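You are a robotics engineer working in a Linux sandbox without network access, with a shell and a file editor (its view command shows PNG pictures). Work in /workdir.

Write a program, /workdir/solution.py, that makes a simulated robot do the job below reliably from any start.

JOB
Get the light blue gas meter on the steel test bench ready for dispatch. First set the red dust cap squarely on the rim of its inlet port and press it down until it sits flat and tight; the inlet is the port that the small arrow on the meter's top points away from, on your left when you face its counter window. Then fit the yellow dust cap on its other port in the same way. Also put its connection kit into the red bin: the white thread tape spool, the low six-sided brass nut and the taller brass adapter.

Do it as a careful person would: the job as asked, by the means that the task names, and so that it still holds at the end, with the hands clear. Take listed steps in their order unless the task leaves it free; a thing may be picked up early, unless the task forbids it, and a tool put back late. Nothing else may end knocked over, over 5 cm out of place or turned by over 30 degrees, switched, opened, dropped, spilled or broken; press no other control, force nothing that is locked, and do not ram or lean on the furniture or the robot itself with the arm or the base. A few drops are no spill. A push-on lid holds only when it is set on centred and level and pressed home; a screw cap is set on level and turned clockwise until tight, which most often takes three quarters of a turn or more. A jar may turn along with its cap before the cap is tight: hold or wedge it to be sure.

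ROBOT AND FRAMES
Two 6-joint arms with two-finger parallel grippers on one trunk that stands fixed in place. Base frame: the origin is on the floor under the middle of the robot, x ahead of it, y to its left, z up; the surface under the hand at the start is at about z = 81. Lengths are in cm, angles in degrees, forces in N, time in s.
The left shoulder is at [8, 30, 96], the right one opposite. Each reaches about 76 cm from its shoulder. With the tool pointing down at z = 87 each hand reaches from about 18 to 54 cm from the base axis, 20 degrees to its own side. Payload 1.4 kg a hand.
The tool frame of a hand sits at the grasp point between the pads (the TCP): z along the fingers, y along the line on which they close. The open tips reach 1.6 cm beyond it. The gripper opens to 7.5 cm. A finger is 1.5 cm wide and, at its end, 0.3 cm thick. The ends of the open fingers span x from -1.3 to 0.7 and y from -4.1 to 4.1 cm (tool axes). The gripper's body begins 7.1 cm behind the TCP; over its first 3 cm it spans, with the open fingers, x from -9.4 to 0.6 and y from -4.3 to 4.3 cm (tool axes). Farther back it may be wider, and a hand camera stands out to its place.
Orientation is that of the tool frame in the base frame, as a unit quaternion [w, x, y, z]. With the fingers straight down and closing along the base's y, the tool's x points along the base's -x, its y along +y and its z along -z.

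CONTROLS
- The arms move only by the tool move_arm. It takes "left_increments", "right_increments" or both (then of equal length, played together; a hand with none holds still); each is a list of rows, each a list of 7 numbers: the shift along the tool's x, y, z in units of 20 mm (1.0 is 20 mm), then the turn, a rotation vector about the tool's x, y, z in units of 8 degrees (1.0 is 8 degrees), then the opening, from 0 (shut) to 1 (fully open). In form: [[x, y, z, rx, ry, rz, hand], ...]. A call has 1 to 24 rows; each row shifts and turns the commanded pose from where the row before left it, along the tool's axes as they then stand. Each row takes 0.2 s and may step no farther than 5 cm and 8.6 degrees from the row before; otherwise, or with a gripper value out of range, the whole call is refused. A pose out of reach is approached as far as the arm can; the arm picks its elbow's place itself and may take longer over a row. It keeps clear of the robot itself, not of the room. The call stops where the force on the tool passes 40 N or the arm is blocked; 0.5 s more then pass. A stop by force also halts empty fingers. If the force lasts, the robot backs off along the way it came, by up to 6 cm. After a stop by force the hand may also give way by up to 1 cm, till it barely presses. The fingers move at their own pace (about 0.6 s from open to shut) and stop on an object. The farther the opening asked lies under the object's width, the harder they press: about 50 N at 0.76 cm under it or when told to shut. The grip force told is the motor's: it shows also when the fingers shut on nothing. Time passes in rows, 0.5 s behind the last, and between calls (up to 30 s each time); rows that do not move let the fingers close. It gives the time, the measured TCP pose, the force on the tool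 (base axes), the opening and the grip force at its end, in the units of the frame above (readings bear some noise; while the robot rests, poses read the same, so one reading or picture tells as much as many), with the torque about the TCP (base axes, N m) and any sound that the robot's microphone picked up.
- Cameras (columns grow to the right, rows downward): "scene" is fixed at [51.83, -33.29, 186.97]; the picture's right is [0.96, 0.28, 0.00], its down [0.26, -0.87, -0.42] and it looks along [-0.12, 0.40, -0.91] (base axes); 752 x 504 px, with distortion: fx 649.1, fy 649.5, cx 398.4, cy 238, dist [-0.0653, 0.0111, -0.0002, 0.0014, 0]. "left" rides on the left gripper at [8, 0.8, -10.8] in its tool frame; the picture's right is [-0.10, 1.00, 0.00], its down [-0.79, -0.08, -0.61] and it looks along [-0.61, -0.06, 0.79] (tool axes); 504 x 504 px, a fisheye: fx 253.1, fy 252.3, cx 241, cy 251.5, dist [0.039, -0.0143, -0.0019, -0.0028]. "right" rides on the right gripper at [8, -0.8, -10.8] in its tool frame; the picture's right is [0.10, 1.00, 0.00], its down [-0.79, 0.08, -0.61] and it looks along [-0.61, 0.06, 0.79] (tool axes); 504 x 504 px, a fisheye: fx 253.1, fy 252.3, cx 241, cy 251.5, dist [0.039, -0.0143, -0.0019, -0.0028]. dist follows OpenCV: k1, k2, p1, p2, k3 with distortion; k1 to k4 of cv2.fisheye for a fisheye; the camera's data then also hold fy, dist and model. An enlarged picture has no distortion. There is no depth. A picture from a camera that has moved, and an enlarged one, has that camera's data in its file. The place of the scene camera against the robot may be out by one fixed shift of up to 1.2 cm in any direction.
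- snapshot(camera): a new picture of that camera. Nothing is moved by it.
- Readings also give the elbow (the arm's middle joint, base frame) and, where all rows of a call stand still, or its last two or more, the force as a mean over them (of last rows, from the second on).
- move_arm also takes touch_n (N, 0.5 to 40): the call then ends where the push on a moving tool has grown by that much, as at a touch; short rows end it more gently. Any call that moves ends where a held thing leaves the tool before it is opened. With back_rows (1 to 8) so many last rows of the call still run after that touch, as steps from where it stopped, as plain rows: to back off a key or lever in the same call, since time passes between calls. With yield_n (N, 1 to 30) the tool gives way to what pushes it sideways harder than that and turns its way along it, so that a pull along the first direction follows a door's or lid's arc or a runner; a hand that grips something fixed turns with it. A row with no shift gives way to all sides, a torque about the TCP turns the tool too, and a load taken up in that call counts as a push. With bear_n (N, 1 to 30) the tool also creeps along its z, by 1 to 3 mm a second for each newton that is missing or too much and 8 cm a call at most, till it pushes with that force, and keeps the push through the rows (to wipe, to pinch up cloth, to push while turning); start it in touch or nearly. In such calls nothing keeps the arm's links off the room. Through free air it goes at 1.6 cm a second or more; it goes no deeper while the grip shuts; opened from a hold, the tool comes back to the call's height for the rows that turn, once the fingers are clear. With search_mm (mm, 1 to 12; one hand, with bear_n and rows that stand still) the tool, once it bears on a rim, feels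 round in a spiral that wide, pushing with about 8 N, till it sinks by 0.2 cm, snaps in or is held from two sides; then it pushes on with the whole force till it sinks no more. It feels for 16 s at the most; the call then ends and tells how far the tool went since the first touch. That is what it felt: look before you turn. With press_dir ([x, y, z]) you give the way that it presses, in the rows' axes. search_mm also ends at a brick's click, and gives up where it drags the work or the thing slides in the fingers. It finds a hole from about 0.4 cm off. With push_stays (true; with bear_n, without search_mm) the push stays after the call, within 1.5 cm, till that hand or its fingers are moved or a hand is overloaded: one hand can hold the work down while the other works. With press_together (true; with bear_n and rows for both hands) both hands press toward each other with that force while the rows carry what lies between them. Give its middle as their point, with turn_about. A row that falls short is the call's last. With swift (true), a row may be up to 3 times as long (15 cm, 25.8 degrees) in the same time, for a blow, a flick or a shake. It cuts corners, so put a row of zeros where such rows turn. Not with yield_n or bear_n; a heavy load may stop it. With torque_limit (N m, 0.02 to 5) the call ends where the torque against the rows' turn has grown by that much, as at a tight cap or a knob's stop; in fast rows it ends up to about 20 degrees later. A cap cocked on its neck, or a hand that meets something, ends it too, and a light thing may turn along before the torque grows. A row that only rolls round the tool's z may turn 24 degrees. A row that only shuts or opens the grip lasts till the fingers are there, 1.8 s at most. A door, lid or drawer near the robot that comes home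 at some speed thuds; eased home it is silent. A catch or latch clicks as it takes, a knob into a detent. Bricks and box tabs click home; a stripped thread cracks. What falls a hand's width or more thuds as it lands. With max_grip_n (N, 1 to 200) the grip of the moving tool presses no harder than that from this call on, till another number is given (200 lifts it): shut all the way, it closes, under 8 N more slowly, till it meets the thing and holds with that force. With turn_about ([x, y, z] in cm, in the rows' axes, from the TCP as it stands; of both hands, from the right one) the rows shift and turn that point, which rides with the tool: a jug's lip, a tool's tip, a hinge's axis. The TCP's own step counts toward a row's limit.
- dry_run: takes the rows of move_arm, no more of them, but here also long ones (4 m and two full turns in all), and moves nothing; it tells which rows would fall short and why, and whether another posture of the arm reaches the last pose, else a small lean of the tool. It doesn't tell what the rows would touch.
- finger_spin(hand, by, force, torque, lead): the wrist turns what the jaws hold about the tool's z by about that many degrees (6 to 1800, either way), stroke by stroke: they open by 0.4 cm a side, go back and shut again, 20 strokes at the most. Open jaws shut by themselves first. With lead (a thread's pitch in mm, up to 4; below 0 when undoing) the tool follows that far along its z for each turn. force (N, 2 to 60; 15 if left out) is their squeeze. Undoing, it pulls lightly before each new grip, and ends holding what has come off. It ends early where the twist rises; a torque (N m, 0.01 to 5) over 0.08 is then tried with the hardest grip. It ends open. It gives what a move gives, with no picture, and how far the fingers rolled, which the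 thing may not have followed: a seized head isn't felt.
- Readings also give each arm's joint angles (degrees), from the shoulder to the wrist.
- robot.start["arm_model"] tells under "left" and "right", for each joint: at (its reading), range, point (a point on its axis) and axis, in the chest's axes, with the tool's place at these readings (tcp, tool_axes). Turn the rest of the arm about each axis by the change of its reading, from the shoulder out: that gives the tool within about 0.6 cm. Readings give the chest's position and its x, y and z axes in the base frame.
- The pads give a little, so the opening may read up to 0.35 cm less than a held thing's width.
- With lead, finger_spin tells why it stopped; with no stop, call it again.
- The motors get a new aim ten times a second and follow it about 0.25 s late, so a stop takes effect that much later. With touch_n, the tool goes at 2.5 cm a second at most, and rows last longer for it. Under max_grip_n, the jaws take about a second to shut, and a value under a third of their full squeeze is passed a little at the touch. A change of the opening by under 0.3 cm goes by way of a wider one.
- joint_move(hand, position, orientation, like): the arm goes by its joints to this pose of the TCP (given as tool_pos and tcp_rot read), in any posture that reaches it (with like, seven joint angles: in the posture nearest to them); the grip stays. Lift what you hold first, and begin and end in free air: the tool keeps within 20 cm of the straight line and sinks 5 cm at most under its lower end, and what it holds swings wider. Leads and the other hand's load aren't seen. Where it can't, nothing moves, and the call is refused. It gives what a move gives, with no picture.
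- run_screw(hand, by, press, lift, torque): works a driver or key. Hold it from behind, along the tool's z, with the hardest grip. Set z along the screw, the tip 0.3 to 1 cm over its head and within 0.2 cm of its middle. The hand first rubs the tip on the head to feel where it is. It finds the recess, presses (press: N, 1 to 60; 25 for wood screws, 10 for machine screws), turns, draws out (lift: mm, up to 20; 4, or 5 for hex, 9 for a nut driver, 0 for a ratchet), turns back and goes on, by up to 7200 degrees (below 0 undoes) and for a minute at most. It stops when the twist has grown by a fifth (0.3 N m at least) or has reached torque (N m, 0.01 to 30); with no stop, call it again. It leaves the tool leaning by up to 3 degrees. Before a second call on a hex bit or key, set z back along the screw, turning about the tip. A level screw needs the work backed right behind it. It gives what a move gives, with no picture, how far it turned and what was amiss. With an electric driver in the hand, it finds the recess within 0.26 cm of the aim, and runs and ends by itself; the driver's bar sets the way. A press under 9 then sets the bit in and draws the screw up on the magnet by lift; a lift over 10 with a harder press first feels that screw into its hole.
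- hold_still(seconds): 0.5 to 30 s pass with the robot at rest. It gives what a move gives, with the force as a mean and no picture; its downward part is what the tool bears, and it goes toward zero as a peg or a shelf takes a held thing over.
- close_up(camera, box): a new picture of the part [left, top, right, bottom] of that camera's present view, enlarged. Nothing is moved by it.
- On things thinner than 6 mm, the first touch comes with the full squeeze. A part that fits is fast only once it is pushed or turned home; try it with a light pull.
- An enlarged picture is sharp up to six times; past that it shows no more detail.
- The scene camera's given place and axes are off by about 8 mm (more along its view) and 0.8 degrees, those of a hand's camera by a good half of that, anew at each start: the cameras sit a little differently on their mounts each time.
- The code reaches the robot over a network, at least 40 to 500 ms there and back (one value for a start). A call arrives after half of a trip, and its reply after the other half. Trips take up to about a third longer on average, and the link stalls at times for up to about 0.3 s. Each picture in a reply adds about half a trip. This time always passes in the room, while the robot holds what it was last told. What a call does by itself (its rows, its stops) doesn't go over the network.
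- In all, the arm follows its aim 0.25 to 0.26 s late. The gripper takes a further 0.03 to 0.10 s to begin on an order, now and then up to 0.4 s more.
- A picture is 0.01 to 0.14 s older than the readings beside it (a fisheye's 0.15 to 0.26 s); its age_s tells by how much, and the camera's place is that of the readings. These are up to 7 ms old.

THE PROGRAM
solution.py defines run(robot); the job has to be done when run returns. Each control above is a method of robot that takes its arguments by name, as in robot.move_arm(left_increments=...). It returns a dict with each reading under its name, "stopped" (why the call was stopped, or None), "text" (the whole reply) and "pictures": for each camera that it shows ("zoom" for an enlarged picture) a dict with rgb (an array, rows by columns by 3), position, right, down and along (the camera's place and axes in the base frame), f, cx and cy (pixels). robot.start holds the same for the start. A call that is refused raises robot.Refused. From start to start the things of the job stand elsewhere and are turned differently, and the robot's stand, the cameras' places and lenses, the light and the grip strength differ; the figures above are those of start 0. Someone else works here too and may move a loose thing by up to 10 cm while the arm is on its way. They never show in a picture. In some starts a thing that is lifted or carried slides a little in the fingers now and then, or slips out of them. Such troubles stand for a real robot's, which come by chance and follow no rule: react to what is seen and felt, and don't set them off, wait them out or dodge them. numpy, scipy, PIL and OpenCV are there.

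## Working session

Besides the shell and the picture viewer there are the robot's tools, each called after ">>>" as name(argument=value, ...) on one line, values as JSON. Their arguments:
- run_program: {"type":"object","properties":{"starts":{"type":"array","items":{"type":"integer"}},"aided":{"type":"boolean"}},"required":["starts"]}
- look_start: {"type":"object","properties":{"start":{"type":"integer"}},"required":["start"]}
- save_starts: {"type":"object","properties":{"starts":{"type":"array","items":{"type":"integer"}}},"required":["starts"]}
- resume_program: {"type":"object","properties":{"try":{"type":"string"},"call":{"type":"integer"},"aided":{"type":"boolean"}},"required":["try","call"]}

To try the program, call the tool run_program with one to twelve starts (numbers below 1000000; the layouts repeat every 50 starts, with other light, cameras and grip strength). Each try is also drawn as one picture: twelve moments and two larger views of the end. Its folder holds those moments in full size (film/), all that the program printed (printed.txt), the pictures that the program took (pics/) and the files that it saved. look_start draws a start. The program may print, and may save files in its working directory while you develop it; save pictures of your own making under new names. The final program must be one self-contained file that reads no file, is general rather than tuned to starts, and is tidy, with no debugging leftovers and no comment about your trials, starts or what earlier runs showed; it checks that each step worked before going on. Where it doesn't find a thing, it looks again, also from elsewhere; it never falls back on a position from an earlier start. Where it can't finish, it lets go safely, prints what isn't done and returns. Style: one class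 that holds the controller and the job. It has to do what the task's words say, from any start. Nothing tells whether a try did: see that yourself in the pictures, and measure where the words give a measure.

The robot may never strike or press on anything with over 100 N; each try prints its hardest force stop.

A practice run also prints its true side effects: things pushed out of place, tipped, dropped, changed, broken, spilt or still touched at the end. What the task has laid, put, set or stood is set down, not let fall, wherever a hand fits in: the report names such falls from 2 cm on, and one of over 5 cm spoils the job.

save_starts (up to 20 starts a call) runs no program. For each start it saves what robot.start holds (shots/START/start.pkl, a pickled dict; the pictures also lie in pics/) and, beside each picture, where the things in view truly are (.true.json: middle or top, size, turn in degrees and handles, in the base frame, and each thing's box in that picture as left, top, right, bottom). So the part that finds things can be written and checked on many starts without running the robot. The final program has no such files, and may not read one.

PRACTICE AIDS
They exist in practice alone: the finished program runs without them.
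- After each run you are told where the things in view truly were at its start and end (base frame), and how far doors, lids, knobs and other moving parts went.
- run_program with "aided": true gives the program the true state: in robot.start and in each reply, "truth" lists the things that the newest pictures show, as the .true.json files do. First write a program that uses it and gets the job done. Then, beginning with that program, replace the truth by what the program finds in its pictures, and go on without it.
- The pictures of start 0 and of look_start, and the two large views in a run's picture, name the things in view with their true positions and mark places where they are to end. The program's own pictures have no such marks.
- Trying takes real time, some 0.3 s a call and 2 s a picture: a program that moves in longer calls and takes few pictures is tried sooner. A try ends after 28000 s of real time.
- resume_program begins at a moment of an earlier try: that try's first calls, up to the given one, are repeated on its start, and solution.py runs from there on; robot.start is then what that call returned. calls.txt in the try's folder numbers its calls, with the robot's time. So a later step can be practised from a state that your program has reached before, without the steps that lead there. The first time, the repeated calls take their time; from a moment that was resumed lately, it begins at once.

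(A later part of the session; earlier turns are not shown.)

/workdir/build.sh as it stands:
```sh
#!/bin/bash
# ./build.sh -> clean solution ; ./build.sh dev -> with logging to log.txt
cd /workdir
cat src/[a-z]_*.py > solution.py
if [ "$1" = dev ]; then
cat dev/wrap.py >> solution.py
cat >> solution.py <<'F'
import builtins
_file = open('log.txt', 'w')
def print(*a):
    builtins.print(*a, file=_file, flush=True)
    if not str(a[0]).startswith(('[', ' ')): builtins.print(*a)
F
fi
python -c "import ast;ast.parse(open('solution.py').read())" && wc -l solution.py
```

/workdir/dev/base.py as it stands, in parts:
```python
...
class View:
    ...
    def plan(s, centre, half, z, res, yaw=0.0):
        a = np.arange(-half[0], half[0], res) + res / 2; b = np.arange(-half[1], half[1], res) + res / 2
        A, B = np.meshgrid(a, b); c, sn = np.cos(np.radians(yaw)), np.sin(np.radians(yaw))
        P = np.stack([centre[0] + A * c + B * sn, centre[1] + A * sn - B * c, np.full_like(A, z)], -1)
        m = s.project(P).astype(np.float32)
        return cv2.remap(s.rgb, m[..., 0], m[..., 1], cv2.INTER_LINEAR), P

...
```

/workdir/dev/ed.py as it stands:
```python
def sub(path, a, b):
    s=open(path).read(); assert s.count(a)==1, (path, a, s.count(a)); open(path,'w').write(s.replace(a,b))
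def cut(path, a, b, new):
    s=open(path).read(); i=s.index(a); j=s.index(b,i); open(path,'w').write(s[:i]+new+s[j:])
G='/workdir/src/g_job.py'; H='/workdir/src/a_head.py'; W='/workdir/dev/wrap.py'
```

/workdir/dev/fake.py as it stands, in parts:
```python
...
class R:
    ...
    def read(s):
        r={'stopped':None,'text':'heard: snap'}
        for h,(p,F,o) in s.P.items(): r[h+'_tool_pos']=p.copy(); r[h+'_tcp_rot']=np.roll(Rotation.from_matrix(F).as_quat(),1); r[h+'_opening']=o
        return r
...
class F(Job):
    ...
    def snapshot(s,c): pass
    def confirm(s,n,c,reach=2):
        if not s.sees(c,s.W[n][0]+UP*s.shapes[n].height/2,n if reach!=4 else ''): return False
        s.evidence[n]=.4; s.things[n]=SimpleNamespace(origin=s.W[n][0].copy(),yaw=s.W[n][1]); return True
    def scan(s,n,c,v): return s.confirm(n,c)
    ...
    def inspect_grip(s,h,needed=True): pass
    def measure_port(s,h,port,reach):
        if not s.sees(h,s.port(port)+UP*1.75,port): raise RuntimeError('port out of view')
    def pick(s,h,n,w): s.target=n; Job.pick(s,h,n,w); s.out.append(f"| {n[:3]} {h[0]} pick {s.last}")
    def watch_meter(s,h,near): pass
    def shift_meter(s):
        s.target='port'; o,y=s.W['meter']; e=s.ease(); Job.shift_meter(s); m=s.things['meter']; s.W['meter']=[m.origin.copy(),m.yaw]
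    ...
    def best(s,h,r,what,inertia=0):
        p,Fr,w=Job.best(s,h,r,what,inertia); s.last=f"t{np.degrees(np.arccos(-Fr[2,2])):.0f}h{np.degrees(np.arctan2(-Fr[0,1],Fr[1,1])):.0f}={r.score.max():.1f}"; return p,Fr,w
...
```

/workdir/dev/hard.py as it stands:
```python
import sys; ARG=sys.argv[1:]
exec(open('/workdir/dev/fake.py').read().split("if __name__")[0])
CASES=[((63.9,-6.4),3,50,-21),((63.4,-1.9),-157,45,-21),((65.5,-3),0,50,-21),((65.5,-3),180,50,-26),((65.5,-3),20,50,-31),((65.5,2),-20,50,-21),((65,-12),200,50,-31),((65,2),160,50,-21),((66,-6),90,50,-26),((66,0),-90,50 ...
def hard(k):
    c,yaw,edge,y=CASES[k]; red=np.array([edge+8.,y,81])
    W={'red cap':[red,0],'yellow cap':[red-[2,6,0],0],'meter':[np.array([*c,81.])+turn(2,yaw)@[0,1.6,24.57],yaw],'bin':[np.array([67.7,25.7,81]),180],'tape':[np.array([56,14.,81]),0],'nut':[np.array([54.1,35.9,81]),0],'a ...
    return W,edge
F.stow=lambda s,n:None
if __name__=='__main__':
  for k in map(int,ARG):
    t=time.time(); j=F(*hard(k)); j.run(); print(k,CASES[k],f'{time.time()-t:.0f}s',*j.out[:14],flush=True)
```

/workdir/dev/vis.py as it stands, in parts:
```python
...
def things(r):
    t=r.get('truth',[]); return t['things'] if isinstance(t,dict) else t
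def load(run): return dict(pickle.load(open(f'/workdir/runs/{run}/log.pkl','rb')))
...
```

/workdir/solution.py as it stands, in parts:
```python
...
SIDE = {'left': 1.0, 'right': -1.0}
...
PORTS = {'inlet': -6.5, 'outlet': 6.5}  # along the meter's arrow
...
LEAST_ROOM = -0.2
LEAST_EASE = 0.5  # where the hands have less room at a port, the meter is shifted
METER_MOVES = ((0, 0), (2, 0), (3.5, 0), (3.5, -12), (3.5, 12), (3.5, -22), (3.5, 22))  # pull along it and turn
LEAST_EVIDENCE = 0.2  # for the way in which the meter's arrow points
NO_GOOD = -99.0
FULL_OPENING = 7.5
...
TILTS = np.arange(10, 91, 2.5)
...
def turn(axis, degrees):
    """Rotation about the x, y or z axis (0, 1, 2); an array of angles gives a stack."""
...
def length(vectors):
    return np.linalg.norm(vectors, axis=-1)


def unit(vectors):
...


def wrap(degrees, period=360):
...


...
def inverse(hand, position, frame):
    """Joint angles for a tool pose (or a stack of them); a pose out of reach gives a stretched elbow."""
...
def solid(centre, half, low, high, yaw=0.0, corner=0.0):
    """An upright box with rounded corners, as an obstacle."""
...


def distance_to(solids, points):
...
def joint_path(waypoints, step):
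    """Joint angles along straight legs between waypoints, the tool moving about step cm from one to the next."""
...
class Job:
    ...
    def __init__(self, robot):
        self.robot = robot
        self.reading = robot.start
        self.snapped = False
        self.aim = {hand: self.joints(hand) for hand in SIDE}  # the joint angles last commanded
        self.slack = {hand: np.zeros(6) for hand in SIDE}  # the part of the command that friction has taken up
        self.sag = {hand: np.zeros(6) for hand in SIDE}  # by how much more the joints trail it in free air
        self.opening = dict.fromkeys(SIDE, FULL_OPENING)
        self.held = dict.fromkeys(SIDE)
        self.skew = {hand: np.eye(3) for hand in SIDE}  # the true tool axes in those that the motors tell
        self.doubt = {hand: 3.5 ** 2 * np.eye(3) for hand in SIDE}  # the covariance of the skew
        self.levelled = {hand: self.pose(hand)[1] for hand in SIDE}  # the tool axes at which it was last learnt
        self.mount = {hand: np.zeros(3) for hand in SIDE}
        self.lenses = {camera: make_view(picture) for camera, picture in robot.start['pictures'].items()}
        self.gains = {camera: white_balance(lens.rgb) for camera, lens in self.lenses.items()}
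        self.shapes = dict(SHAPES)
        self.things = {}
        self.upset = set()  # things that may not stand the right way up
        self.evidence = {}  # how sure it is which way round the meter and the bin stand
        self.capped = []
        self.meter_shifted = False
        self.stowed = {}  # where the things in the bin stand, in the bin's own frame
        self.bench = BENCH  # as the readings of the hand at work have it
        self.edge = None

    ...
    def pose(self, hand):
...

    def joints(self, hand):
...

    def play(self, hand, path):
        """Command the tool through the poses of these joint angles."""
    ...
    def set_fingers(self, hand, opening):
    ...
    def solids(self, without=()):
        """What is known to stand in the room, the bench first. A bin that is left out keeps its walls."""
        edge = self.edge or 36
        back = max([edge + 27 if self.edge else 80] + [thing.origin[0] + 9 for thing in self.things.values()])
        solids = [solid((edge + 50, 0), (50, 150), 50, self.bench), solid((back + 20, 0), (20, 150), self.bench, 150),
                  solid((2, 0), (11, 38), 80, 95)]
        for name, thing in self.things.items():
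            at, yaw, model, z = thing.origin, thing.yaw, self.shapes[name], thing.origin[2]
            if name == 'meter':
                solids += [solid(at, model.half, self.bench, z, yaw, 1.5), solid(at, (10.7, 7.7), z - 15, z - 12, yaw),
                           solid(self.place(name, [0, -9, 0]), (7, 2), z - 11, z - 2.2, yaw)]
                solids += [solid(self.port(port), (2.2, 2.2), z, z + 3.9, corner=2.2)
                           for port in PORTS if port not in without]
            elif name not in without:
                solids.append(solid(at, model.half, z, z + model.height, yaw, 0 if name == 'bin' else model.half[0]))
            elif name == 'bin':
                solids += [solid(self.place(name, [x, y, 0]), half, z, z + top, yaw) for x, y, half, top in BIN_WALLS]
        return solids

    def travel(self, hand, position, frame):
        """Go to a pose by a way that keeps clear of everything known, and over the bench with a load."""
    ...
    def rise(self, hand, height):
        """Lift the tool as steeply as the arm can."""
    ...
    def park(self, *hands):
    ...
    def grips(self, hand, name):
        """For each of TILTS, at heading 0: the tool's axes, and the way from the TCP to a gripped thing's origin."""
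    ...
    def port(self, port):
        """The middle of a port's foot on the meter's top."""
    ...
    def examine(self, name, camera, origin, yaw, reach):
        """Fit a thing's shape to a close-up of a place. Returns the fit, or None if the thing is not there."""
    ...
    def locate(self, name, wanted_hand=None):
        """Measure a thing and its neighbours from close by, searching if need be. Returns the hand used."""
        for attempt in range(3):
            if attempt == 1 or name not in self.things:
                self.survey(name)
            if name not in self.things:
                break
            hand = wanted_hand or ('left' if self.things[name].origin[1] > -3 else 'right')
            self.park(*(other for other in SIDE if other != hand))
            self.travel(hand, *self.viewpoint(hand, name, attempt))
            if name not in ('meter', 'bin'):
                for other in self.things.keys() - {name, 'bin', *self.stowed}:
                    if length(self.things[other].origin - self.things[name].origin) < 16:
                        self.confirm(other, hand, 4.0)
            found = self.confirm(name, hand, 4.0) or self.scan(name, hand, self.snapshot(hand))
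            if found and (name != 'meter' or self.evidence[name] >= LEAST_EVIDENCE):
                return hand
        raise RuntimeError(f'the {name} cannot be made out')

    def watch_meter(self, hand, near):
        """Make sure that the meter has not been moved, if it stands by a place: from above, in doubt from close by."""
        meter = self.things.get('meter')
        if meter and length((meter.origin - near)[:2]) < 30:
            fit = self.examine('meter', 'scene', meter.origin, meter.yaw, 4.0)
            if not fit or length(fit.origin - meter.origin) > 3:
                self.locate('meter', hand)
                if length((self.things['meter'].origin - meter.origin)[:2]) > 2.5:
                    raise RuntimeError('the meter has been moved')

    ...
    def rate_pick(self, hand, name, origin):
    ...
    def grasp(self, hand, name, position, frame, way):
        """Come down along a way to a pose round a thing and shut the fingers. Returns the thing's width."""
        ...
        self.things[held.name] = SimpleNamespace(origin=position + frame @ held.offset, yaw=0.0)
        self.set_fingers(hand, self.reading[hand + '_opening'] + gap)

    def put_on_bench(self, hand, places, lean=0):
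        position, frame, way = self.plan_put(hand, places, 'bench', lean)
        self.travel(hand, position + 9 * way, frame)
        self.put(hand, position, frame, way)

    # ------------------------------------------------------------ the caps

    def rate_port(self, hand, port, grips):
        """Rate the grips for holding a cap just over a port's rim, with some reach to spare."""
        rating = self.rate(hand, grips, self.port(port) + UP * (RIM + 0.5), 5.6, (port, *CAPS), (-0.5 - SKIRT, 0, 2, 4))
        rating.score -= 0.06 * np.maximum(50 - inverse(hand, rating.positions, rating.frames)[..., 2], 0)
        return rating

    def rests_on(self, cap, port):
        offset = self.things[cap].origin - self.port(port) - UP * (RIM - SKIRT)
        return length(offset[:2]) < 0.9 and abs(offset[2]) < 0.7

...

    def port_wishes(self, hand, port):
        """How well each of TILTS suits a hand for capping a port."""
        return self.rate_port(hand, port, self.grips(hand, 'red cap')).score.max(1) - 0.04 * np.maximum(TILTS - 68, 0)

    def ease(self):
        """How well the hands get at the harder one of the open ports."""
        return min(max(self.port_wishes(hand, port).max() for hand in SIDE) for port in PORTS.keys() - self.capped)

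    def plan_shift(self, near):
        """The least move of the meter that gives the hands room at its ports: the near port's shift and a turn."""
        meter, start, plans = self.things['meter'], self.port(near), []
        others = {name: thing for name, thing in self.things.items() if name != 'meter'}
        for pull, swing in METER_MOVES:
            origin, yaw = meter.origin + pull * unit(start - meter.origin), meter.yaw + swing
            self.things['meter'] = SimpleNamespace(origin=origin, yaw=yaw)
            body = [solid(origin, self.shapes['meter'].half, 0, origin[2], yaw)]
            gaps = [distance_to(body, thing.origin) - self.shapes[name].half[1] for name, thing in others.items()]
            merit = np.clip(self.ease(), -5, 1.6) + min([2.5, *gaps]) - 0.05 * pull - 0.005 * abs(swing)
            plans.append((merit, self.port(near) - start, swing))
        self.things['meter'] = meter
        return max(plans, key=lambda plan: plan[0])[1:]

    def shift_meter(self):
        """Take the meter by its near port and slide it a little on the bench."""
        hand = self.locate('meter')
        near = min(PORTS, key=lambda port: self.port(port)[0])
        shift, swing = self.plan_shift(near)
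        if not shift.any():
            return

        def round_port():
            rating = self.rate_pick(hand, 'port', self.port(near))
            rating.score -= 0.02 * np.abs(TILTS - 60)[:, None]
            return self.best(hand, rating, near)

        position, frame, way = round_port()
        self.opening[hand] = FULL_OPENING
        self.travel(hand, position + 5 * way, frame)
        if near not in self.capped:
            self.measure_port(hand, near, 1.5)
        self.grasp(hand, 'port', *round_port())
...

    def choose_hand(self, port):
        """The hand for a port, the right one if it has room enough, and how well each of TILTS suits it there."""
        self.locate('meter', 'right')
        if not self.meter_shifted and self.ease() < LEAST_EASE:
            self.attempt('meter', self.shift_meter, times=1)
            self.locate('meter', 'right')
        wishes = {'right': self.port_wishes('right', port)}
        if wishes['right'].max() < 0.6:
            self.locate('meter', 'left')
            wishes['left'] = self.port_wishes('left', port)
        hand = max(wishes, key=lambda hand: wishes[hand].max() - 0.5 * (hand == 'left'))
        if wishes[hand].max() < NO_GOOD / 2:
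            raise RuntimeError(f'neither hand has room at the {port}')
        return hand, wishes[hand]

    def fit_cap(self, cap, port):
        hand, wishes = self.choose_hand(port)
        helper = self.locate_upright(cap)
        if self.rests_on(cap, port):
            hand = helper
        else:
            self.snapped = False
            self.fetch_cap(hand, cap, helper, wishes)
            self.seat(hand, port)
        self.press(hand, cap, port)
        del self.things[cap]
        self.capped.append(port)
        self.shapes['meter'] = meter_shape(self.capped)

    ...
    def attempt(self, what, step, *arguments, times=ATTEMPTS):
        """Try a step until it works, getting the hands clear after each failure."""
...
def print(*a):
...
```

View /workdir/runs/036_start27/film.png

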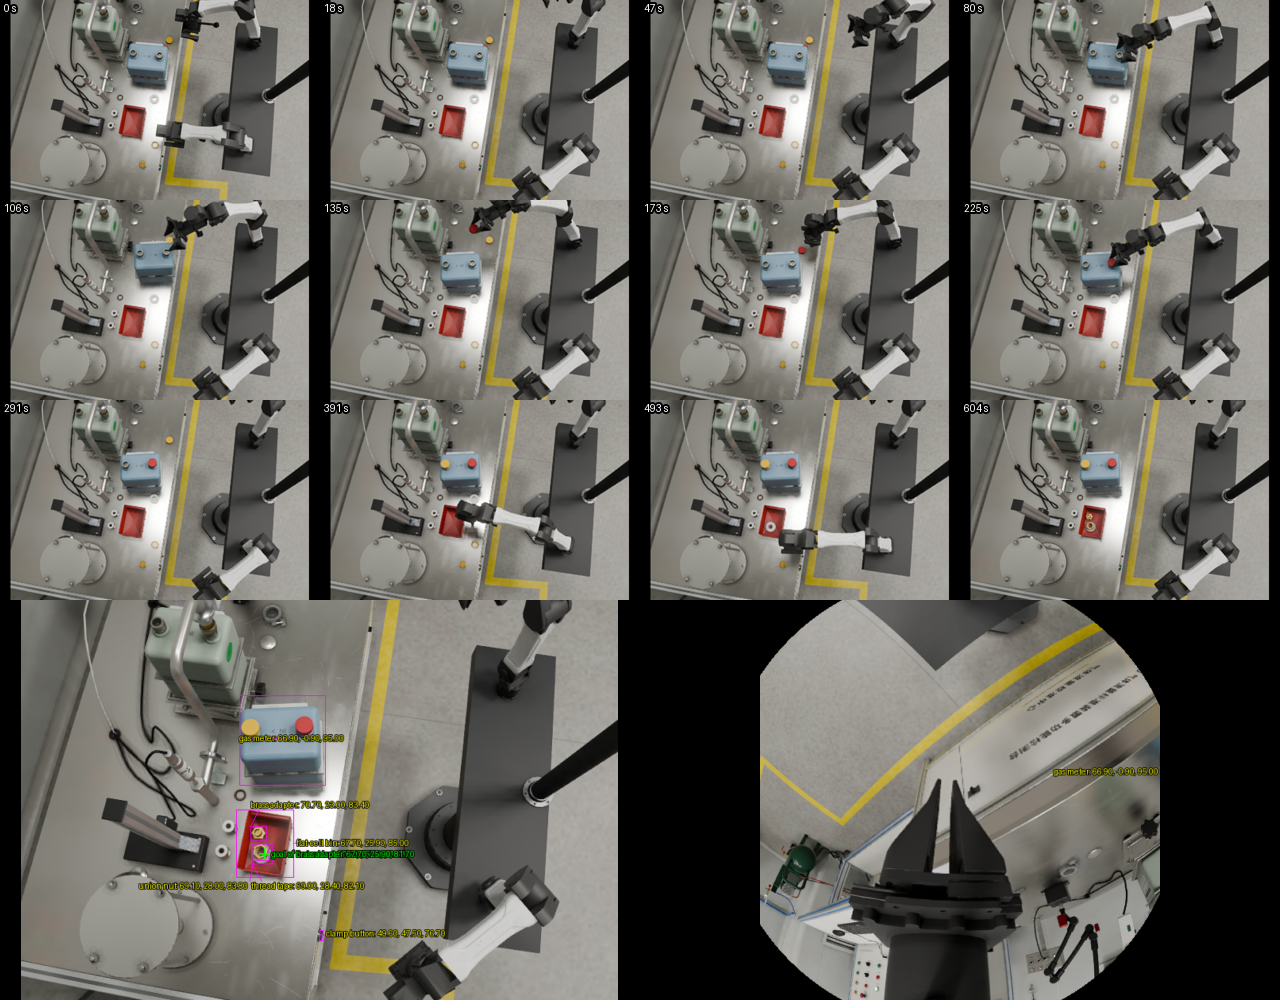

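```bash
cd /workdir
sed -n 280,312p runs/036_start27/log.txt | grep -v skew | cut -c1-200; echo; grep -B16 -A32 "slipped" runs/036_start77/log.txt | grep -v skew | cut -c1-170; grep "best outlet\|best inlet" runs/036_start{27,127,77,2}/log.txt
```

```text
[227 391]      lip 0.50
[227 391] == locate tape
[228 396] travel l at [48.8 12.  93.4] tilt 39 hd -22 op 0.81
[229 396]   fit#81 tape hand [58.8 10.6 80.6] y0 ln [-0. -1.] sup 0.84 t0.84 err [ 0.   0.  -0.4] ty87 tt0
[229 396] == pick left tape
[229 396] == watch_meter left
[230 396]   fit#82 meter scene [ 66.2  -1.1 106.8] y11 ln [0. 0.] sup 0.90 t0.86 err [-0.3 -1.9  1.2] ty11 tt0
[230 396]   best tape score 0.35 [58.82 11.14 82.55] [-0.08  0.29  1.  ]
[232 406] travel l at [58.7 11.1 89.1] tilt 37 hd -75 op 7.49
[233 406]   fit#83 tape hand [58.9 10.8 80.7] y0 ln [-1. -2.] sup 0.82 t0.79 err [ 0.1  0.2 -0.3] ty87 tt0
[233 406] == watch_meter left
[234 406]   fit#84 meter scene [ 66.2  -1.1 106.8] y11 ln [0. 0.] sup 0.89 t0.86 err [-0.3 -1.9  1.2] ty11 tt0
[234 406]   best tape score 0.25 [59.   11.24 82.59] [-0.08  0.29  1.  ]
[235 410]   creep 1 l at [58.8 11.9 85.6] tilt 38 hd -75 op 7.49 miss [ 0.02 -0.16  0.06] lead [-0.3  1.3 -0.9  0.4 -0.5 -0.3]
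tape: stopped in row 1 (left hand): the force on the tool passed its limit at 40 N (the readings are from after the stop); the commanded pose is now the measured one
[239 414] == get_clear left
[240 415] fingers l at [59.  11.2 82.3] tilt 39 hd -75 op 7.49
[241 417]   creep 1 l at [58.9 11.3 87.5] tilt 38 hd -75 op 7.49 miss [-0.12  0.14 -0.87] lead [-0.2 -1.3 -0.3 -0.1 -0.   0.1]
[241 417] == get_clear right
[241 417] == stow tape
[241 417] == locate bin left
[242 421] travel l at [58.5 25.5 97.1] tilt 32 hd -4 op 7.49
[243 421]   fit#85 bin hand [67.  26.7 81.4] y179 ln [-2.  1.] sup 0.71 t0.83 err [-0.7  0.8  0.4] ty180 tt0
[243 421]      lip 0.50
[243 421] == locate tape
[244 427] travel l at [49.2 13.6 93.6] tilt 39 hd -20 op 7.49
[245 427]   fit#86 tape hand [59.2 10.8 81. ] y-0 ln [-1.  1.] sup 0.78 t0.85 err [0.4 0.2 0. ] ty87 tt0
[245 427]   fit#87 tape SIDE hand [59.3 10.7 79.2] y150 ln [1. 1.] sup 0.29 t0.72 err [ 0.5  0.1 -1.8] ty87 tt0
[245 427] == pick left tape
[245 427] == watch_meter left

[259 532] travel l at [54.8 45.7 95.3] tilt 27 hd 18 op 4.65
[260 532]   fit#81 adapter hand [58.7 46.8 80.9] y13 ln [-0. -0.] sup 0.78 t1.00 err [-0.1 -0.4 -0.1] ty-164 tt0
[260 532] == pick left adapter
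[260 532] == watch_meter left
[260 532]   best adapter score 1.99 [58.11 46.7  85.26] [0. 0. 1.]
[261 539] travel l at [58.  46.7 90.9] tilt 42 hd 11 op 4.85
[262 539]   fit#82 adapter hand [58.8 47.1 80.7] y13 ln [-0. -1.] sup 0.74 t0.98 err [-0.  -0.1 -0.3] ty-164 tt0
[262 539] == watch_meter left
[262 539]   best adapter score 1.99 [58.23 46.93 85.04] [0. 0. 1.]
[263 542]   creep 1 l at [58.2 47.  88.3] tilt 43 hd 10 op 4.85 miss [-0.03  0.06  0.26] lead [ 0.1  1.2 -0.2 -0.  -0.2 -0.2]
[265 545]   creep 2 l at [58.2 46.9 84.9] tilt 42 hd 10 op 4.85 miss [ 0.02 -0.05 -0.12] lead [ 0.2  1.   0.2 -0.1  0.1  0.2]
[266 547] fingers l at [58.2 46.9 84.9] tilt 42 hd 10 op 2.12
[267 549]   creep 1 l at [57.8 46.8 89.9] tilt 41 hd 10 op 2.12 miss [-0.46 -0.13 -1.01] lead [ 0.2 -0.7 -1.1  0.2 -0.   0.1]
[267 549] == locate bin left
adapter: the adapter slipped out of the fingers
[268 552] == get_clear left
[269 554] fingers l at [61.7 39.9 96.8] tilt 45 hd 4 op 1.47
[270 557]   creep 1 l at [ 61.8  39.8 102.4] tilt 45 hd 4 op 1.47 miss [ 0.05 -0.09 -0.42] lead [ 0.1  1.1 -1.3  1.  -0.1  0.2]
[270 557] == get_clear right
[270 557] == stow adapter
[270 557] == locate bin left
[271 559] travel l at [59.2 26.  98.9] tilt 34 hd -4 op 1.47
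[272 559]   fit#83 bin hand [67.8 25.3 81. ] y179 ln [0. 2.] sup 0.70 t1.00 err [ 0.1 -0.4 -0. ] ty-180 tt0
[272 559]      lip 0.50
[272 559] == survey adapter
[274 568] travel l at [23.2 47.1 99. ] tilt 3 hd 45 op 1.47
[276 568]   fit#84 adapter scene [68.  -1.9 80.8] y37 ln [ 0. -0.] sup 0.14 t0.80 err [ 13.  -46.2   0.7] ty-104 tt90
[276 568]      in sight 0.00
[276 568]   fit#85 adapter UPSIDE scene [67.7 -2.2 81. ] y51 ln [-0.  0.] sup 0.15 t0.83 err [ 12.7 -46.5   0.9] ty-104 tt90
[276 568]      in sight 0.00
[276 568]   fit#86 adapter SIDE scene [69.5 -3.1 80.8] y-170 ln [ 0. -0.] sup 0.38 t0.28 err [ 14.5 -47.4   0.7] ty-104 tt90
[277 568]   fit#87 adapter scene [57.2 44.3 80.3] y29 ln [0. 0.] sup 0.26 t0.75 err [ 2.2 -0.   0.2] ty-104 tt90
[277 568]   fit#88 adapter UPSIDE scene [57.1 45.  81. ] y53 ln [-0.  0.] sup 0.25 t0.82 err [2.1 0.7 0.9] ty-104 tt90
[277 568]   fit#89 adapter SIDE scene [56.1 45.4 81.3] y166 ln [-0.  0.] sup 0.49 t0.95 err [1.1 1.1 1.2] ty-104 tt90
[277 568]   fit#90 yellow cap scene [56.  45.6 81.6] y0 ln [0. 0.] sup 0.32 t0.61 
[277 568]   fit#91 nut scene [56.7 45.5 81.4] y8 ln [-0.  0.] sup 0.28 t0.70 err [-12.4  18.3  -1.5] ty-6 tt0
[278 568]   fit#92 adapter scene [70.1 28.8 81.2] y-0 ln [-0.  0.] sup 0.27 t0.74 err [ 15.1 -15.5   1.1] ty-104 tt90
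[278 568]   fit#93 adapter UPSIDE scene [70.1 28.2 80.8] y43 ln [-0. -0.] sup 0.38 t0.83 err [ 15.1 -16.1   0.7] ty-104 tt90
[278 568]   fit#94 adapter SIDE scene [72.6 29.5 81.2] y177 ln [-0. -0.] sup 0.31 t0.09 err [ 17.6 -14.8   1.1] ty-104 tt90
[279 568]   fit#95 adapter scene [47.  68.6 82.1] y21 ln [0. 0.] sup 0.16 t0.61 err [-8.  24.3  2. ] ty-104 tt90
[279 568]   fit#96 adapter UPSIDE scene [48.1 66.2 80.2] y30 ln [-0.  0.] sup 0.11 t0.55 err [-6.9 21.9  0.1] ty-104 tt90
[279 568]   fit#97 adapter SIDE scene [47.4 68.2 81.8] y21 ln [-0.  0.] sup 0.33 t0.59 err [-7.6 23.9  1.7] ty-104 tt90
[280 568]   fit#98 adapter scene [46.7 69.3 80.6] y21 ln [0. 0.] sup 0.18 t0.61 err [-8.3 25.   0.5] ty-104 tt90
[280 568]   fit#99 adapter UPSIDE scene [47.  68.7 80.1] y21 ln [-0.  0.] sup 0.15 t0.60 err [-8.  24.4  0. ] ty-104 tt90
[280 568]   fit#100 adapter SIDE scene [47.  69.3 80.4] y21 ln [-0.  0.] sup 0.32 t0.59 err [-8.  25.   0.3] ty-104 tt90
[281 590] travel l at [ 32.9  32.1 104.8] tilt 21 hd -1 op 1.47
[283 590]   fit#101 adapter hand [55.6 43.2 81.1] y1 ln [1. 1.] sup 0.26 t0.84 err [ 0.6 -1.1  1. ] ty-104 tt90
runs/036_start27/log.txt:[50 69]   best inlet score 1.55 [ 56.94  -5.62 108.03] [-0.27 -0.13  1.  ]
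runs/036_start27/log.txt:[52 72]   best inlet score 1.55 [ 56.81  -5.63 108.16] [-0.27 -0.13  1.  ]
runs/036_start27/log.txt:[126 204]   best inlet score 1.99 [ 59.71  -0.88 110.54] [-0.26 -0.15  1.  ]
runs/036_start27/log.txt:[192 339]   best outlet score 0.78 [ 72.7    2.98 110.03] [-0.25  0.17  1.  ]
runs/036_start127/log.txt:[40 55]   best inlet score 1.55 [ 56.9   -5.54 108.09] [-0.27 -0.13  1.  ]
runs/036_start127/log.txt:[42 58]   best inlet score 1.55 [ 56.7   -5.52 108.25] [-0.27 -0.13  1.  ]
runs/036_start127/log.txt:[145 257]   best inlet score 1.99 [ 60.05  -2.86 110.56] [0. 0. 1.]
runs/036_start127/log.txt:[212 394]   best outlet score -0.61 [ 73.49   1.54 109.74] [-0.25  0.17  1.  ]
runs/036_start77/log.txt:[34 54]   best inlet score 1.55 [ 56.95  -5.75 108.11] [-0.27 -0.13  1.  ]
runs/036_start77/log.txt:[36 58]   best inlet score 1.55 [ 56.74  -5.63 108.25] [-0.27 -0.13  1.  ]
runs/036_start77/log.txt:[78 136]   best inlet score 1.91 [ 53.86  -8.17 111.03] [-0.54 -0.25  1.  ]
runs/036_start77/log.txt:[148 299]   best outlet score 1.73 [ 67.52  -4.61 110.11] [-0.21  0.21  1.  ]
runs/036_start2/log.txt:[58 95]   best inlet score 1.06 [ 68.98  -1.7  109.5 ] [0. 0. 1.]
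runs/036_start2/log.txt:[113 185]   best outlet score 1.99 [ 55.81  -1.8  110.04] [0. 0. 1.]
```

```bash
cd /workdir; python - <<'E'
import glob,re,numpy as np,pickle
np.set_printoptions(suppress=True,precision=2,linewidth=200)
n=0
for f in sorted(glob.glob('runs/0[23][0-9]_start*/log.txt')):
    if int(f[5:8]) in (23,24,25,26,27,28): continue
    T=open(f).read(); n+=1
    for s in T.split('== seat')[1:]:
        s=s.split('== press')[0]
        g=[np.array(x.split(),float) for x in re.findall(r'grip \[([^\]]*)\] \[',s)]
        a=[np.array(x.split(),float) for x in re.findall(r'grip \[[^\]]*\] \[([^\]]*)\]',s)]
        if len(g)>1 and (np.linalg.norm(g[1]-g[0])>0.25 or abs(g[0][1])>0.3): print(f,g[0],g[1],a[0],a[1])
    try: S=pickle.load(open(f.replace('log.txt','servo.pkl'),'rb'))
    except Exception: continue
    prev=None
    for e in S:
        if len(e)>8 and e[8] and prev is not None and prev[8] and abs(e[7]-prev[7])>0.12: print('  opening',f,e[0],prev[7],e[7])
        prev=e
print(n)
E
sed -n '/slipped/,$p' runs/036_start77/log.txt | grep -v "skew\|fit#\|in sight" | cut -c1-170 | tail -52
```

```text
runs/022_start15/log.txt [0.91 0.06 1.71] [1.04 0.03 1.49] [-0.9  -0.06 -0.43] [-0.89 -0.06 -0.44]
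runs/033_start77/log.txt [ 0.88 -0.02  1.77] [ 0.99 -0.03  1.52] [-0.81 -0.01 -0.59] [-0.8  -0.01 -0.6 ]
45
adapter: the adapter slipped out of the fingers
[268 552] == get_clear left
[269 554] fingers l at [61.7 39.9 96.8] tilt 45 hd 4 op 1.47
[270 557]   creep 1 l at [ 61.8  39.8 102.4] tilt 45 hd 4 op 1.47 miss [ 0.05 -0.09 -0.42] lead [ 0.1  1.1 -1.3  1.  -0.1  0.2]
[270 557] == get_clear right
[270 557] == stow adapter
[270 557] == locate bin left
[271 559] travel l at [59.2 26.  98.9] tilt 34 hd -4 op 1.47
[272 559]      lip 0.50
[272 559] == survey adapter
[274 568] travel l at [23.2 47.1 99. ] tilt 3 hd 45 op 1.47
[281 590] travel l at [ 32.9  32.1 104.8] tilt 21 hd -1 op 1.47
[284 600] travel l at [23.4 47.1 99.4] tilt 4 hd 45 op 1.47
[284 600] == locate adapter
[285 605] travel l at [50.5 42.  94.2] tilt 26 hd 15 op 1.47
[286 605] == pick left adapter
[286 605] == watch_meter left
[286 605]   best adapter score 1.90 [54.47 44.01 83.16] [0. 0. 1.]
[287 618] travel l at [54.6 44.1 89.9] tilt 38 hd -15 op 6.58
[288 618] == watch_meter left
[288 618]   best adapter score 1.90 [54.38 44.29 82.86] [0. 0. 1.]
[289 622]   creep 1 l at [54.4 44.2 85.9] tilt 38 hd -15 op 6.58 miss [ 0.   -0.11  0.07] lead [-0.2  0.9  0.3 -0.3 -0.6 -0.4]
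[290 624]   creep 1 l at [54.4 44.4 82.9] tilt 38 hd -15 op 6.58 miss [0.02 0.07 0.02] lead [-0.   0.7  0.7 -0.7 -0.1 -0.2]
[291 626] fingers l at [54.5 44.3 82.8] tilt 38 hd -15 op 3.93
[292 628]   creep 1 l at [54.  44.1 87.8] tilt 37 hd -16 op 3.93 miss [-0.44 -0.25 -0.96] lead [-0.2 -0.9 -0.8 -0.1 -0.2 -0.2]
[292 628] == locate bin left
[293 633] travel l at [58.8 26.  97.7] tilt 32 hd -5 op 3.93
[294 633]      lip 0.50
[294 633]   best bin score -1.40 [67.42 28.2  86.58] [-0.3   0.03  1.  ]
[295 638] travel l at [64.1 28.3 96.8] tilt 37 hd -7 op 3.93
[296 638]      lip 0.50
[296 638]   best bin score -1.40 [67.8  28.62 86.49] [-0.6   0.05  1.  ]
[296 638] == put left
[299 646]   creep 3 l at [62.5 29.2 96. ] tilt 38 hd -7 op 3.93 miss [0.09 0.07 0.53] lead [-0.2 -1.1 -0.5 -0.6 -0.  -0.1]
[302 651]   creep 3 l at [66.  28.8 89.2] tilt 37 hd -7 op 3.93 miss [ 0.01 -0.03 -0.24] lead [ 0.1 -0.9 -0.6  0.2  0.4  0.3]
[305 655]   creep 3 l at [68.1 28.6 86.7] tilt 38 hd -7 op 3.93 miss [ 0.33 -0.01  0.5 ] lead [ 0.1  1.3 -0.   0.7  0.3  0.3]
[307 659] fingers l at [68.2 28.7 86.7] tilt 38 hd -7 op 4.82
[308 663]   creep 1 l at [62.1 29.1 96.9] tilt 38 hd -7 op 4.82 miss [ 0.23 -0.05  0.44] lead [-0.3 -0.7 -0.2  0.5 -0.4 -0.2]
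[308 663] == locate bin left
[309 665] travel l at [59.  26.2 97.7] tilt 32 hd -5 op 4.82
[310 665]      lip 0.50
[313 677] travel l at [23.4 47.1 98.9] tilt 3 hd 45 op 4.82
[314 677] == survey adapter
[321 692] travel l at [ 32.7  32.  104.6] tilt 20 hd -1 op 4.82
[327 713] travel l at [ 34.  12. 120.] tilt 46 hd -23 op 4.82
[334 738] travel l at [ 33.9  45.9 105.3] tilt 22 hd 9 op 4.82
[341 762] travel l at [23.4 47.2 98.9] tilt 4 hd 44 op 4.82
[342 766] travel r at [ 32.8 -32.2 104.6] tilt 19 hd -1 op 0.79
[346 780] travel r at [ 34.1 -12.2 120.1] tilt 45 hd 20 op 0.79
[353 804] travel r at [ 33.9 -46.  105.5] tilt 21 hd -11 op 0.79
[358 821] travel r at [ 23.3 -47.1  98.9] tilt 1 hd -45 op 0.79
The meter is capped and its kit is in the bin.
```

```bash
cd /workdir; cat > /tmp/p.py <<'E'
exec(open('/workdir/dev/ed.py').read())
cut(H,"LEAST_EASE =","LEAST_EVIDENCE =","""LEAST_EASE = -1.2  # where the hands have less room at a port, the meter is shifted
METER_MOVES = ((0, 0), (2, 0), (3.5, 0), (3.5, -12), (3.5, 12), (3.5, -22), (3.5, 22))  # pull and turn, from its home
""")
sub(G,"""        self.meter_shifted = False
""","""        self.home = None  # how the meter stood when it was first seen
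        self.shifted_to = None  # where it stood after it was last shifted
""")
sub(G,"""        if name == 'bin':
            for item, offset in self.stowed.items():""","""        self.home = self.home or self.things.get('meter')
        if name == 'bin':
            for item, offset in self.stowed.items():""")
sub(G,"""            found = self.confirm(name, hand, 4.0) or self.scan(name, hand, self.snapshot(hand))
""","""            found = self.confirm(name, hand, 4.0)
            if not found and self.scan(name, hand, self.snapshot(hand)):
                found = True
                self.confirm(name, hand, 4.0)
""")
# move the meter's part before the caps
s=open(G).read()
a=s.index("    def port_wishes("); b=s.index("    def fit_cap(")
s=s[:a]+'''    def choose_hand(self, port):
        """The hand for a port, the right one if it has room enough, and how well each of TILTS suits it there."""
        wishes = {'right': self.port_wishes('right', port)}
        if wishes['right'].max() < 0.6:
            self.locate('meter', 'left')
            wishes['left'] = self.port_wishes('left', port)
        hand = max(wishes, key=lambda hand: wishes[hand].max() - 0.5 * (hand == 'left'))
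        if wishes[hand].max() < NO_GOOD / 2:
            raise RuntimeError(f'neither hand has room at the {port}')
        return hand, wishes[hand]

'''+s[b:]
a=s.index("    # ------------------------------------------------------------ the caps"); b=s.index("    def rests_on(")
rate_port=s[a:b].split('\n',2)[2]
s=s[:a]+"    # ------------------------------------------------------------ getting at the ports\n\n"+rate_port+'''    def port_wishes(self, hand, port):
        """How well each of TILTS suits a hand for capping a port."""
        return self.rate_port(hand, port, self.grips(hand, 'red cap')).score.max(1) - 0.04 * np.maximum(TILTS - 68, 0)

    def ease(self):
        """How well the hands get at the harder one of the open ports."""
        return min(max(self.port_wishes(hand, port).max() for hand in SIDE) for port in PORTS.keys() - self.capped)

    def near_port(self):
        return min(PORTS, key=lambda port: self.port(port)[0])

    def needs_shift(self):
        """Whether the meter should be shifted; a cap on its near port would come loose by it."""
        if self.near_port() in self.capped:
            return False
        if self.shifted_to is None:
            return self.ease() < LEAST_EASE
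        return length(self.things['meter'].origin - self.shifted_to) > 3

    def plan_shift(self, astray):
        """A handy pose for the meter close to its home, as the near port's shift and a turn."""
        meter, near = self.things['meter'], self.near_port()
        start, plans = self.port(near), []
        others = {name: thing for name, thing in self.things.items() if name != 'meter'}
        for pull, swing in METER_MOVES:
            origin = meter.origin - astray + pull * unit(start - meter.origin)
            yaw = meter.yaw + wrap(self.home.yaw - meter.yaw, 180) + swing
            self.things['meter'] = SimpleNamespace(origin=origin, yaw=yaw)
            body = [solid(origin, self.shapes['meter'].half, 0, origin[2], yaw)]
            gaps = [distance_to(body, thing.origin) - self.shapes[name].half[1] for name, thing in others.items()]
            merit = np.clip(self.ease(), -5, 1.6) + min([2.5, *gaps]) - 0.05 * length(origin - meter.origin)
            plans.append((merit - 0.005 * abs(swing), self.port(near) - start, yaw - meter.yaw))
        self.things['meter'] = meter
        return max(plans, key=lambda plan: plan[0])[1:]

    def shift_meter(self):
        """Take the meter by its near port and slide it on the bench to where both ports are within reach."""
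        self.park(*SIDE)
        meter = self.things['meter']
        from_above = self.examine('meter', 'scene', meter.origin, meter.yaw, 4.0) or meter
        hand, near = self.locate('meter'), self.near_port()
        if length(self.things['meter'].origin - meter.origin) > 3:
            raise RuntimeError('the meter has been moved')
        shift, swing = self.plan_shift((from_above.origin - self.home.origin) * [1, 1, 0])

        def round_port():
            rating = self.rate_pick(hand, 'port', self.port(near))
            rating.score -= 0.02 * np.abs(TILTS - 60)[:, None]
            return self.best(hand, rating, near)

        position, frame, way = round_port()
        self.opening[hand] = FULL_OPENING
        self.travel(hand, position + 5 * way, frame)
        self.measure_port(hand, near, 1.5)
        self.grasp(hand, 'port', *round_port())
        meter, pivot, start = self.things['meter'], self.port(near), self.joints(hand)
        position, frame = self.pose(hand)
        position, origin = pivot + shift + (np.array([position, meter.origin]) - pivot) @ turn(2, swing).T
        self.things['meter'] = SimpleNamespace(origin=origin, yaw=meter.yaw + swing)
        goal = inverse(hand, position, turn(2, swing) @ frame)
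        for share in (*np.linspace(0, 1, int(length(shift)) + 2)[1:], 1, 1):
            lag = start + share * (goal - start) - self.joints(hand)
            self.play(hand, joint_path([self.aim[hand], self.aim[hand] + 0.7 * lag], 0.4))
        self.play(hand, joint_path([self.aim[hand], self.joints(hand)], 0.4))
        self.set_fingers(hand, FULL_OPENING)
        self.rise(hand, 5)

    # ------------------------------------------------------------ the caps

'''+s[b:]
open(G,'w').write(s)
sub(G,"""        hand, wishes = self.choose_hand(port)
""","""        self.locate('meter', 'right')
        if self.needs_shift():
            self.attempt('meter', self.shift_meter, times=3)
            self.locate('meter', 'right')
            self.shifted_to = self.things['meter'].origin
        hand, wishes = self.choose_hand(port)
""")
sub(G,"""        self.locate('meter', hand)
        self.inspect_grip(hand)
""","""        before = self.things['meter'].origin
        self.locate('meter', hand)
        if length(self.things['meter'].origin - before) > 3 and self.needs_shift():
            raise RuntimeError('the meter has been moved')
        self.inspect_grip(hand)
""")
F='/workdir/dev/fake.py'
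sub(F,"def watch_meter(s,h,near): pass","def watch_meter(s,h,near): pass\n    def examine(s,*a): return None")
sub(F,"        s.evidence[n]=.4; s.things[n]=SimpleNamespace(origin=s.W[n][0].copy(),yaw=s.W[n][1]); return True","        s.evidence[n]=.4; s.things[n]=SimpleNamespace(origin=s.W[n][0].copy(),yaw=s.W[n][1]); s.home=s.home or s.things.get('meter'); return True")
E
python /tmp/p.py; python dev/hard.py 0 1 2 3 4 5 6 7 8 9 10 11 2>&1 | grep -v "^The meter" | cut -c1-250; ./build.sh; awk 'length>120' solution.py; sed -n '/getting at the ports/,/def port_wishes/p' solution.py
```

```text
0 ((63.9, -6.4), 3, 50, -21) 2s | red r pick t52h45=1.2 put t52h25=1.3 | yel l pick t90h-45=0.2 put t90h-45=0.4
1 ((63.4, -1.9), -157, 45, -21) 6s | shift [-3.2 -1.4  0. ] 22.0 ease -1.4->1.5 t60h25=1.6 | red r pick t40h50=1.9 put t40h-15=1.9 | red l pick t75h-25=2.0 put t75h-35=1.8 | yel r pick t52h5=2.0 put t52h20=2.0
2 ((65.5, -3), 0, 50, -21) 3s | shift [-3.5  0.   0. ] 22.0 ease -1.6->1.5 t60h-30=1.6 | red r pick t52h45=1.2 put t52h30=1.5 | yel l pick t80h-40=1.9 put t80h-35=1.9
3 ((65.5, -3), 180, 50, -26) 3s | red r pick t90h-40=0.0 put t90h50=0.7 | yel r pick t60h-0=2.0 put t60h25=2.0
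4 ((65.5, -3), 20, 50, -31) 3s | red r pick t60h-50=0.6 put t60h25=2.0 | yel r pick t10h-10=2.0 put t10h-10=2.0 | yel l pick t88h-15=1.8 put t87h-35=1.8
5 ((65.5, 2), -20, 50, -21) 3s | shift [-3.3  1.2  0. ] 22.0 ease -99.9->0.9 t60h-25=1.6 | red r pick t60h40=0.5 put t60h35=1.4 | yel l pick t85h-45=1.1 put t85h-50=1.6
6 ((65, -12), 200, 50, -31) 3s | shift [-3.3 -1.2  0. ] -22.0 ease -3.7->1.3 t60h15=1.6 | red r pick t30h65=1.9 put t30h45=2.2 | red r pick t75h25=1.4 put t75h40=1.6 | yel r pick t50h-10=2.0 put t50h15=2.0
7 ((65, 2), 160, 50, -21) 3s | red r pick t15h40=2.0 put t15h40=2.1 | red r pick t85h25=1.4 put t85h35=1.9 | yel r pick t65h5=2.0 put t65h30=2.0
8 ((66, -6), 90, 50, -26) 3s | red r pick t25h65=1.9 put t25h60=2.2 | red r pick t65h-5=1.9 put t65h15=2.0 | yel r pick t72h-0=2.0 put t72h30=2.0
9 ((66, 0), -90, 50, -26) 3s | red r pick t18h40=2.0 put t17h55=2.2 | red l pick t72h-25=1.9 put t72h-20=2.0 | yel r pick t72h-0=2.0 put t72h20=2.0
10 ((65, -3), 45, 50, -26) 3s | red r pick t55h45=0.8 put t55h25=1.4 | yel r pick t10h-0=2.0 put t10h-0=2.2 | yel l pick t78h-45=2.0 put t78h-25=1.9
11 ((65, -3), 135, 50, -26) 2s | red r pick t13h50=2.0 put t12h50=2.2 | red r pick t72h-5=2.0 put t72h20=1.9 | yel r pick t65h-0=2.0 put t65h30=2.0
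1633 solution.py
    # ------------------------------------------------------------ getting at the ports

    def rate_port(self, hand, port, grips):
        """Rate the grips for holding a cap just over a port's rim, with some reach to spare."""
        rating = self.rate(hand, grips, self.port(port) + UP * (RIM + 0.5), 5.6, (port, *CAPS), (-0.5 - SKIRT, 0, 2, 4))
        rating.score -= 0.06 * np.maximum(50 - inverse(hand, rating.positions, rating.frames)[..., 2], 0)
        return rating

    def port_wishes(self, hand, port):
```

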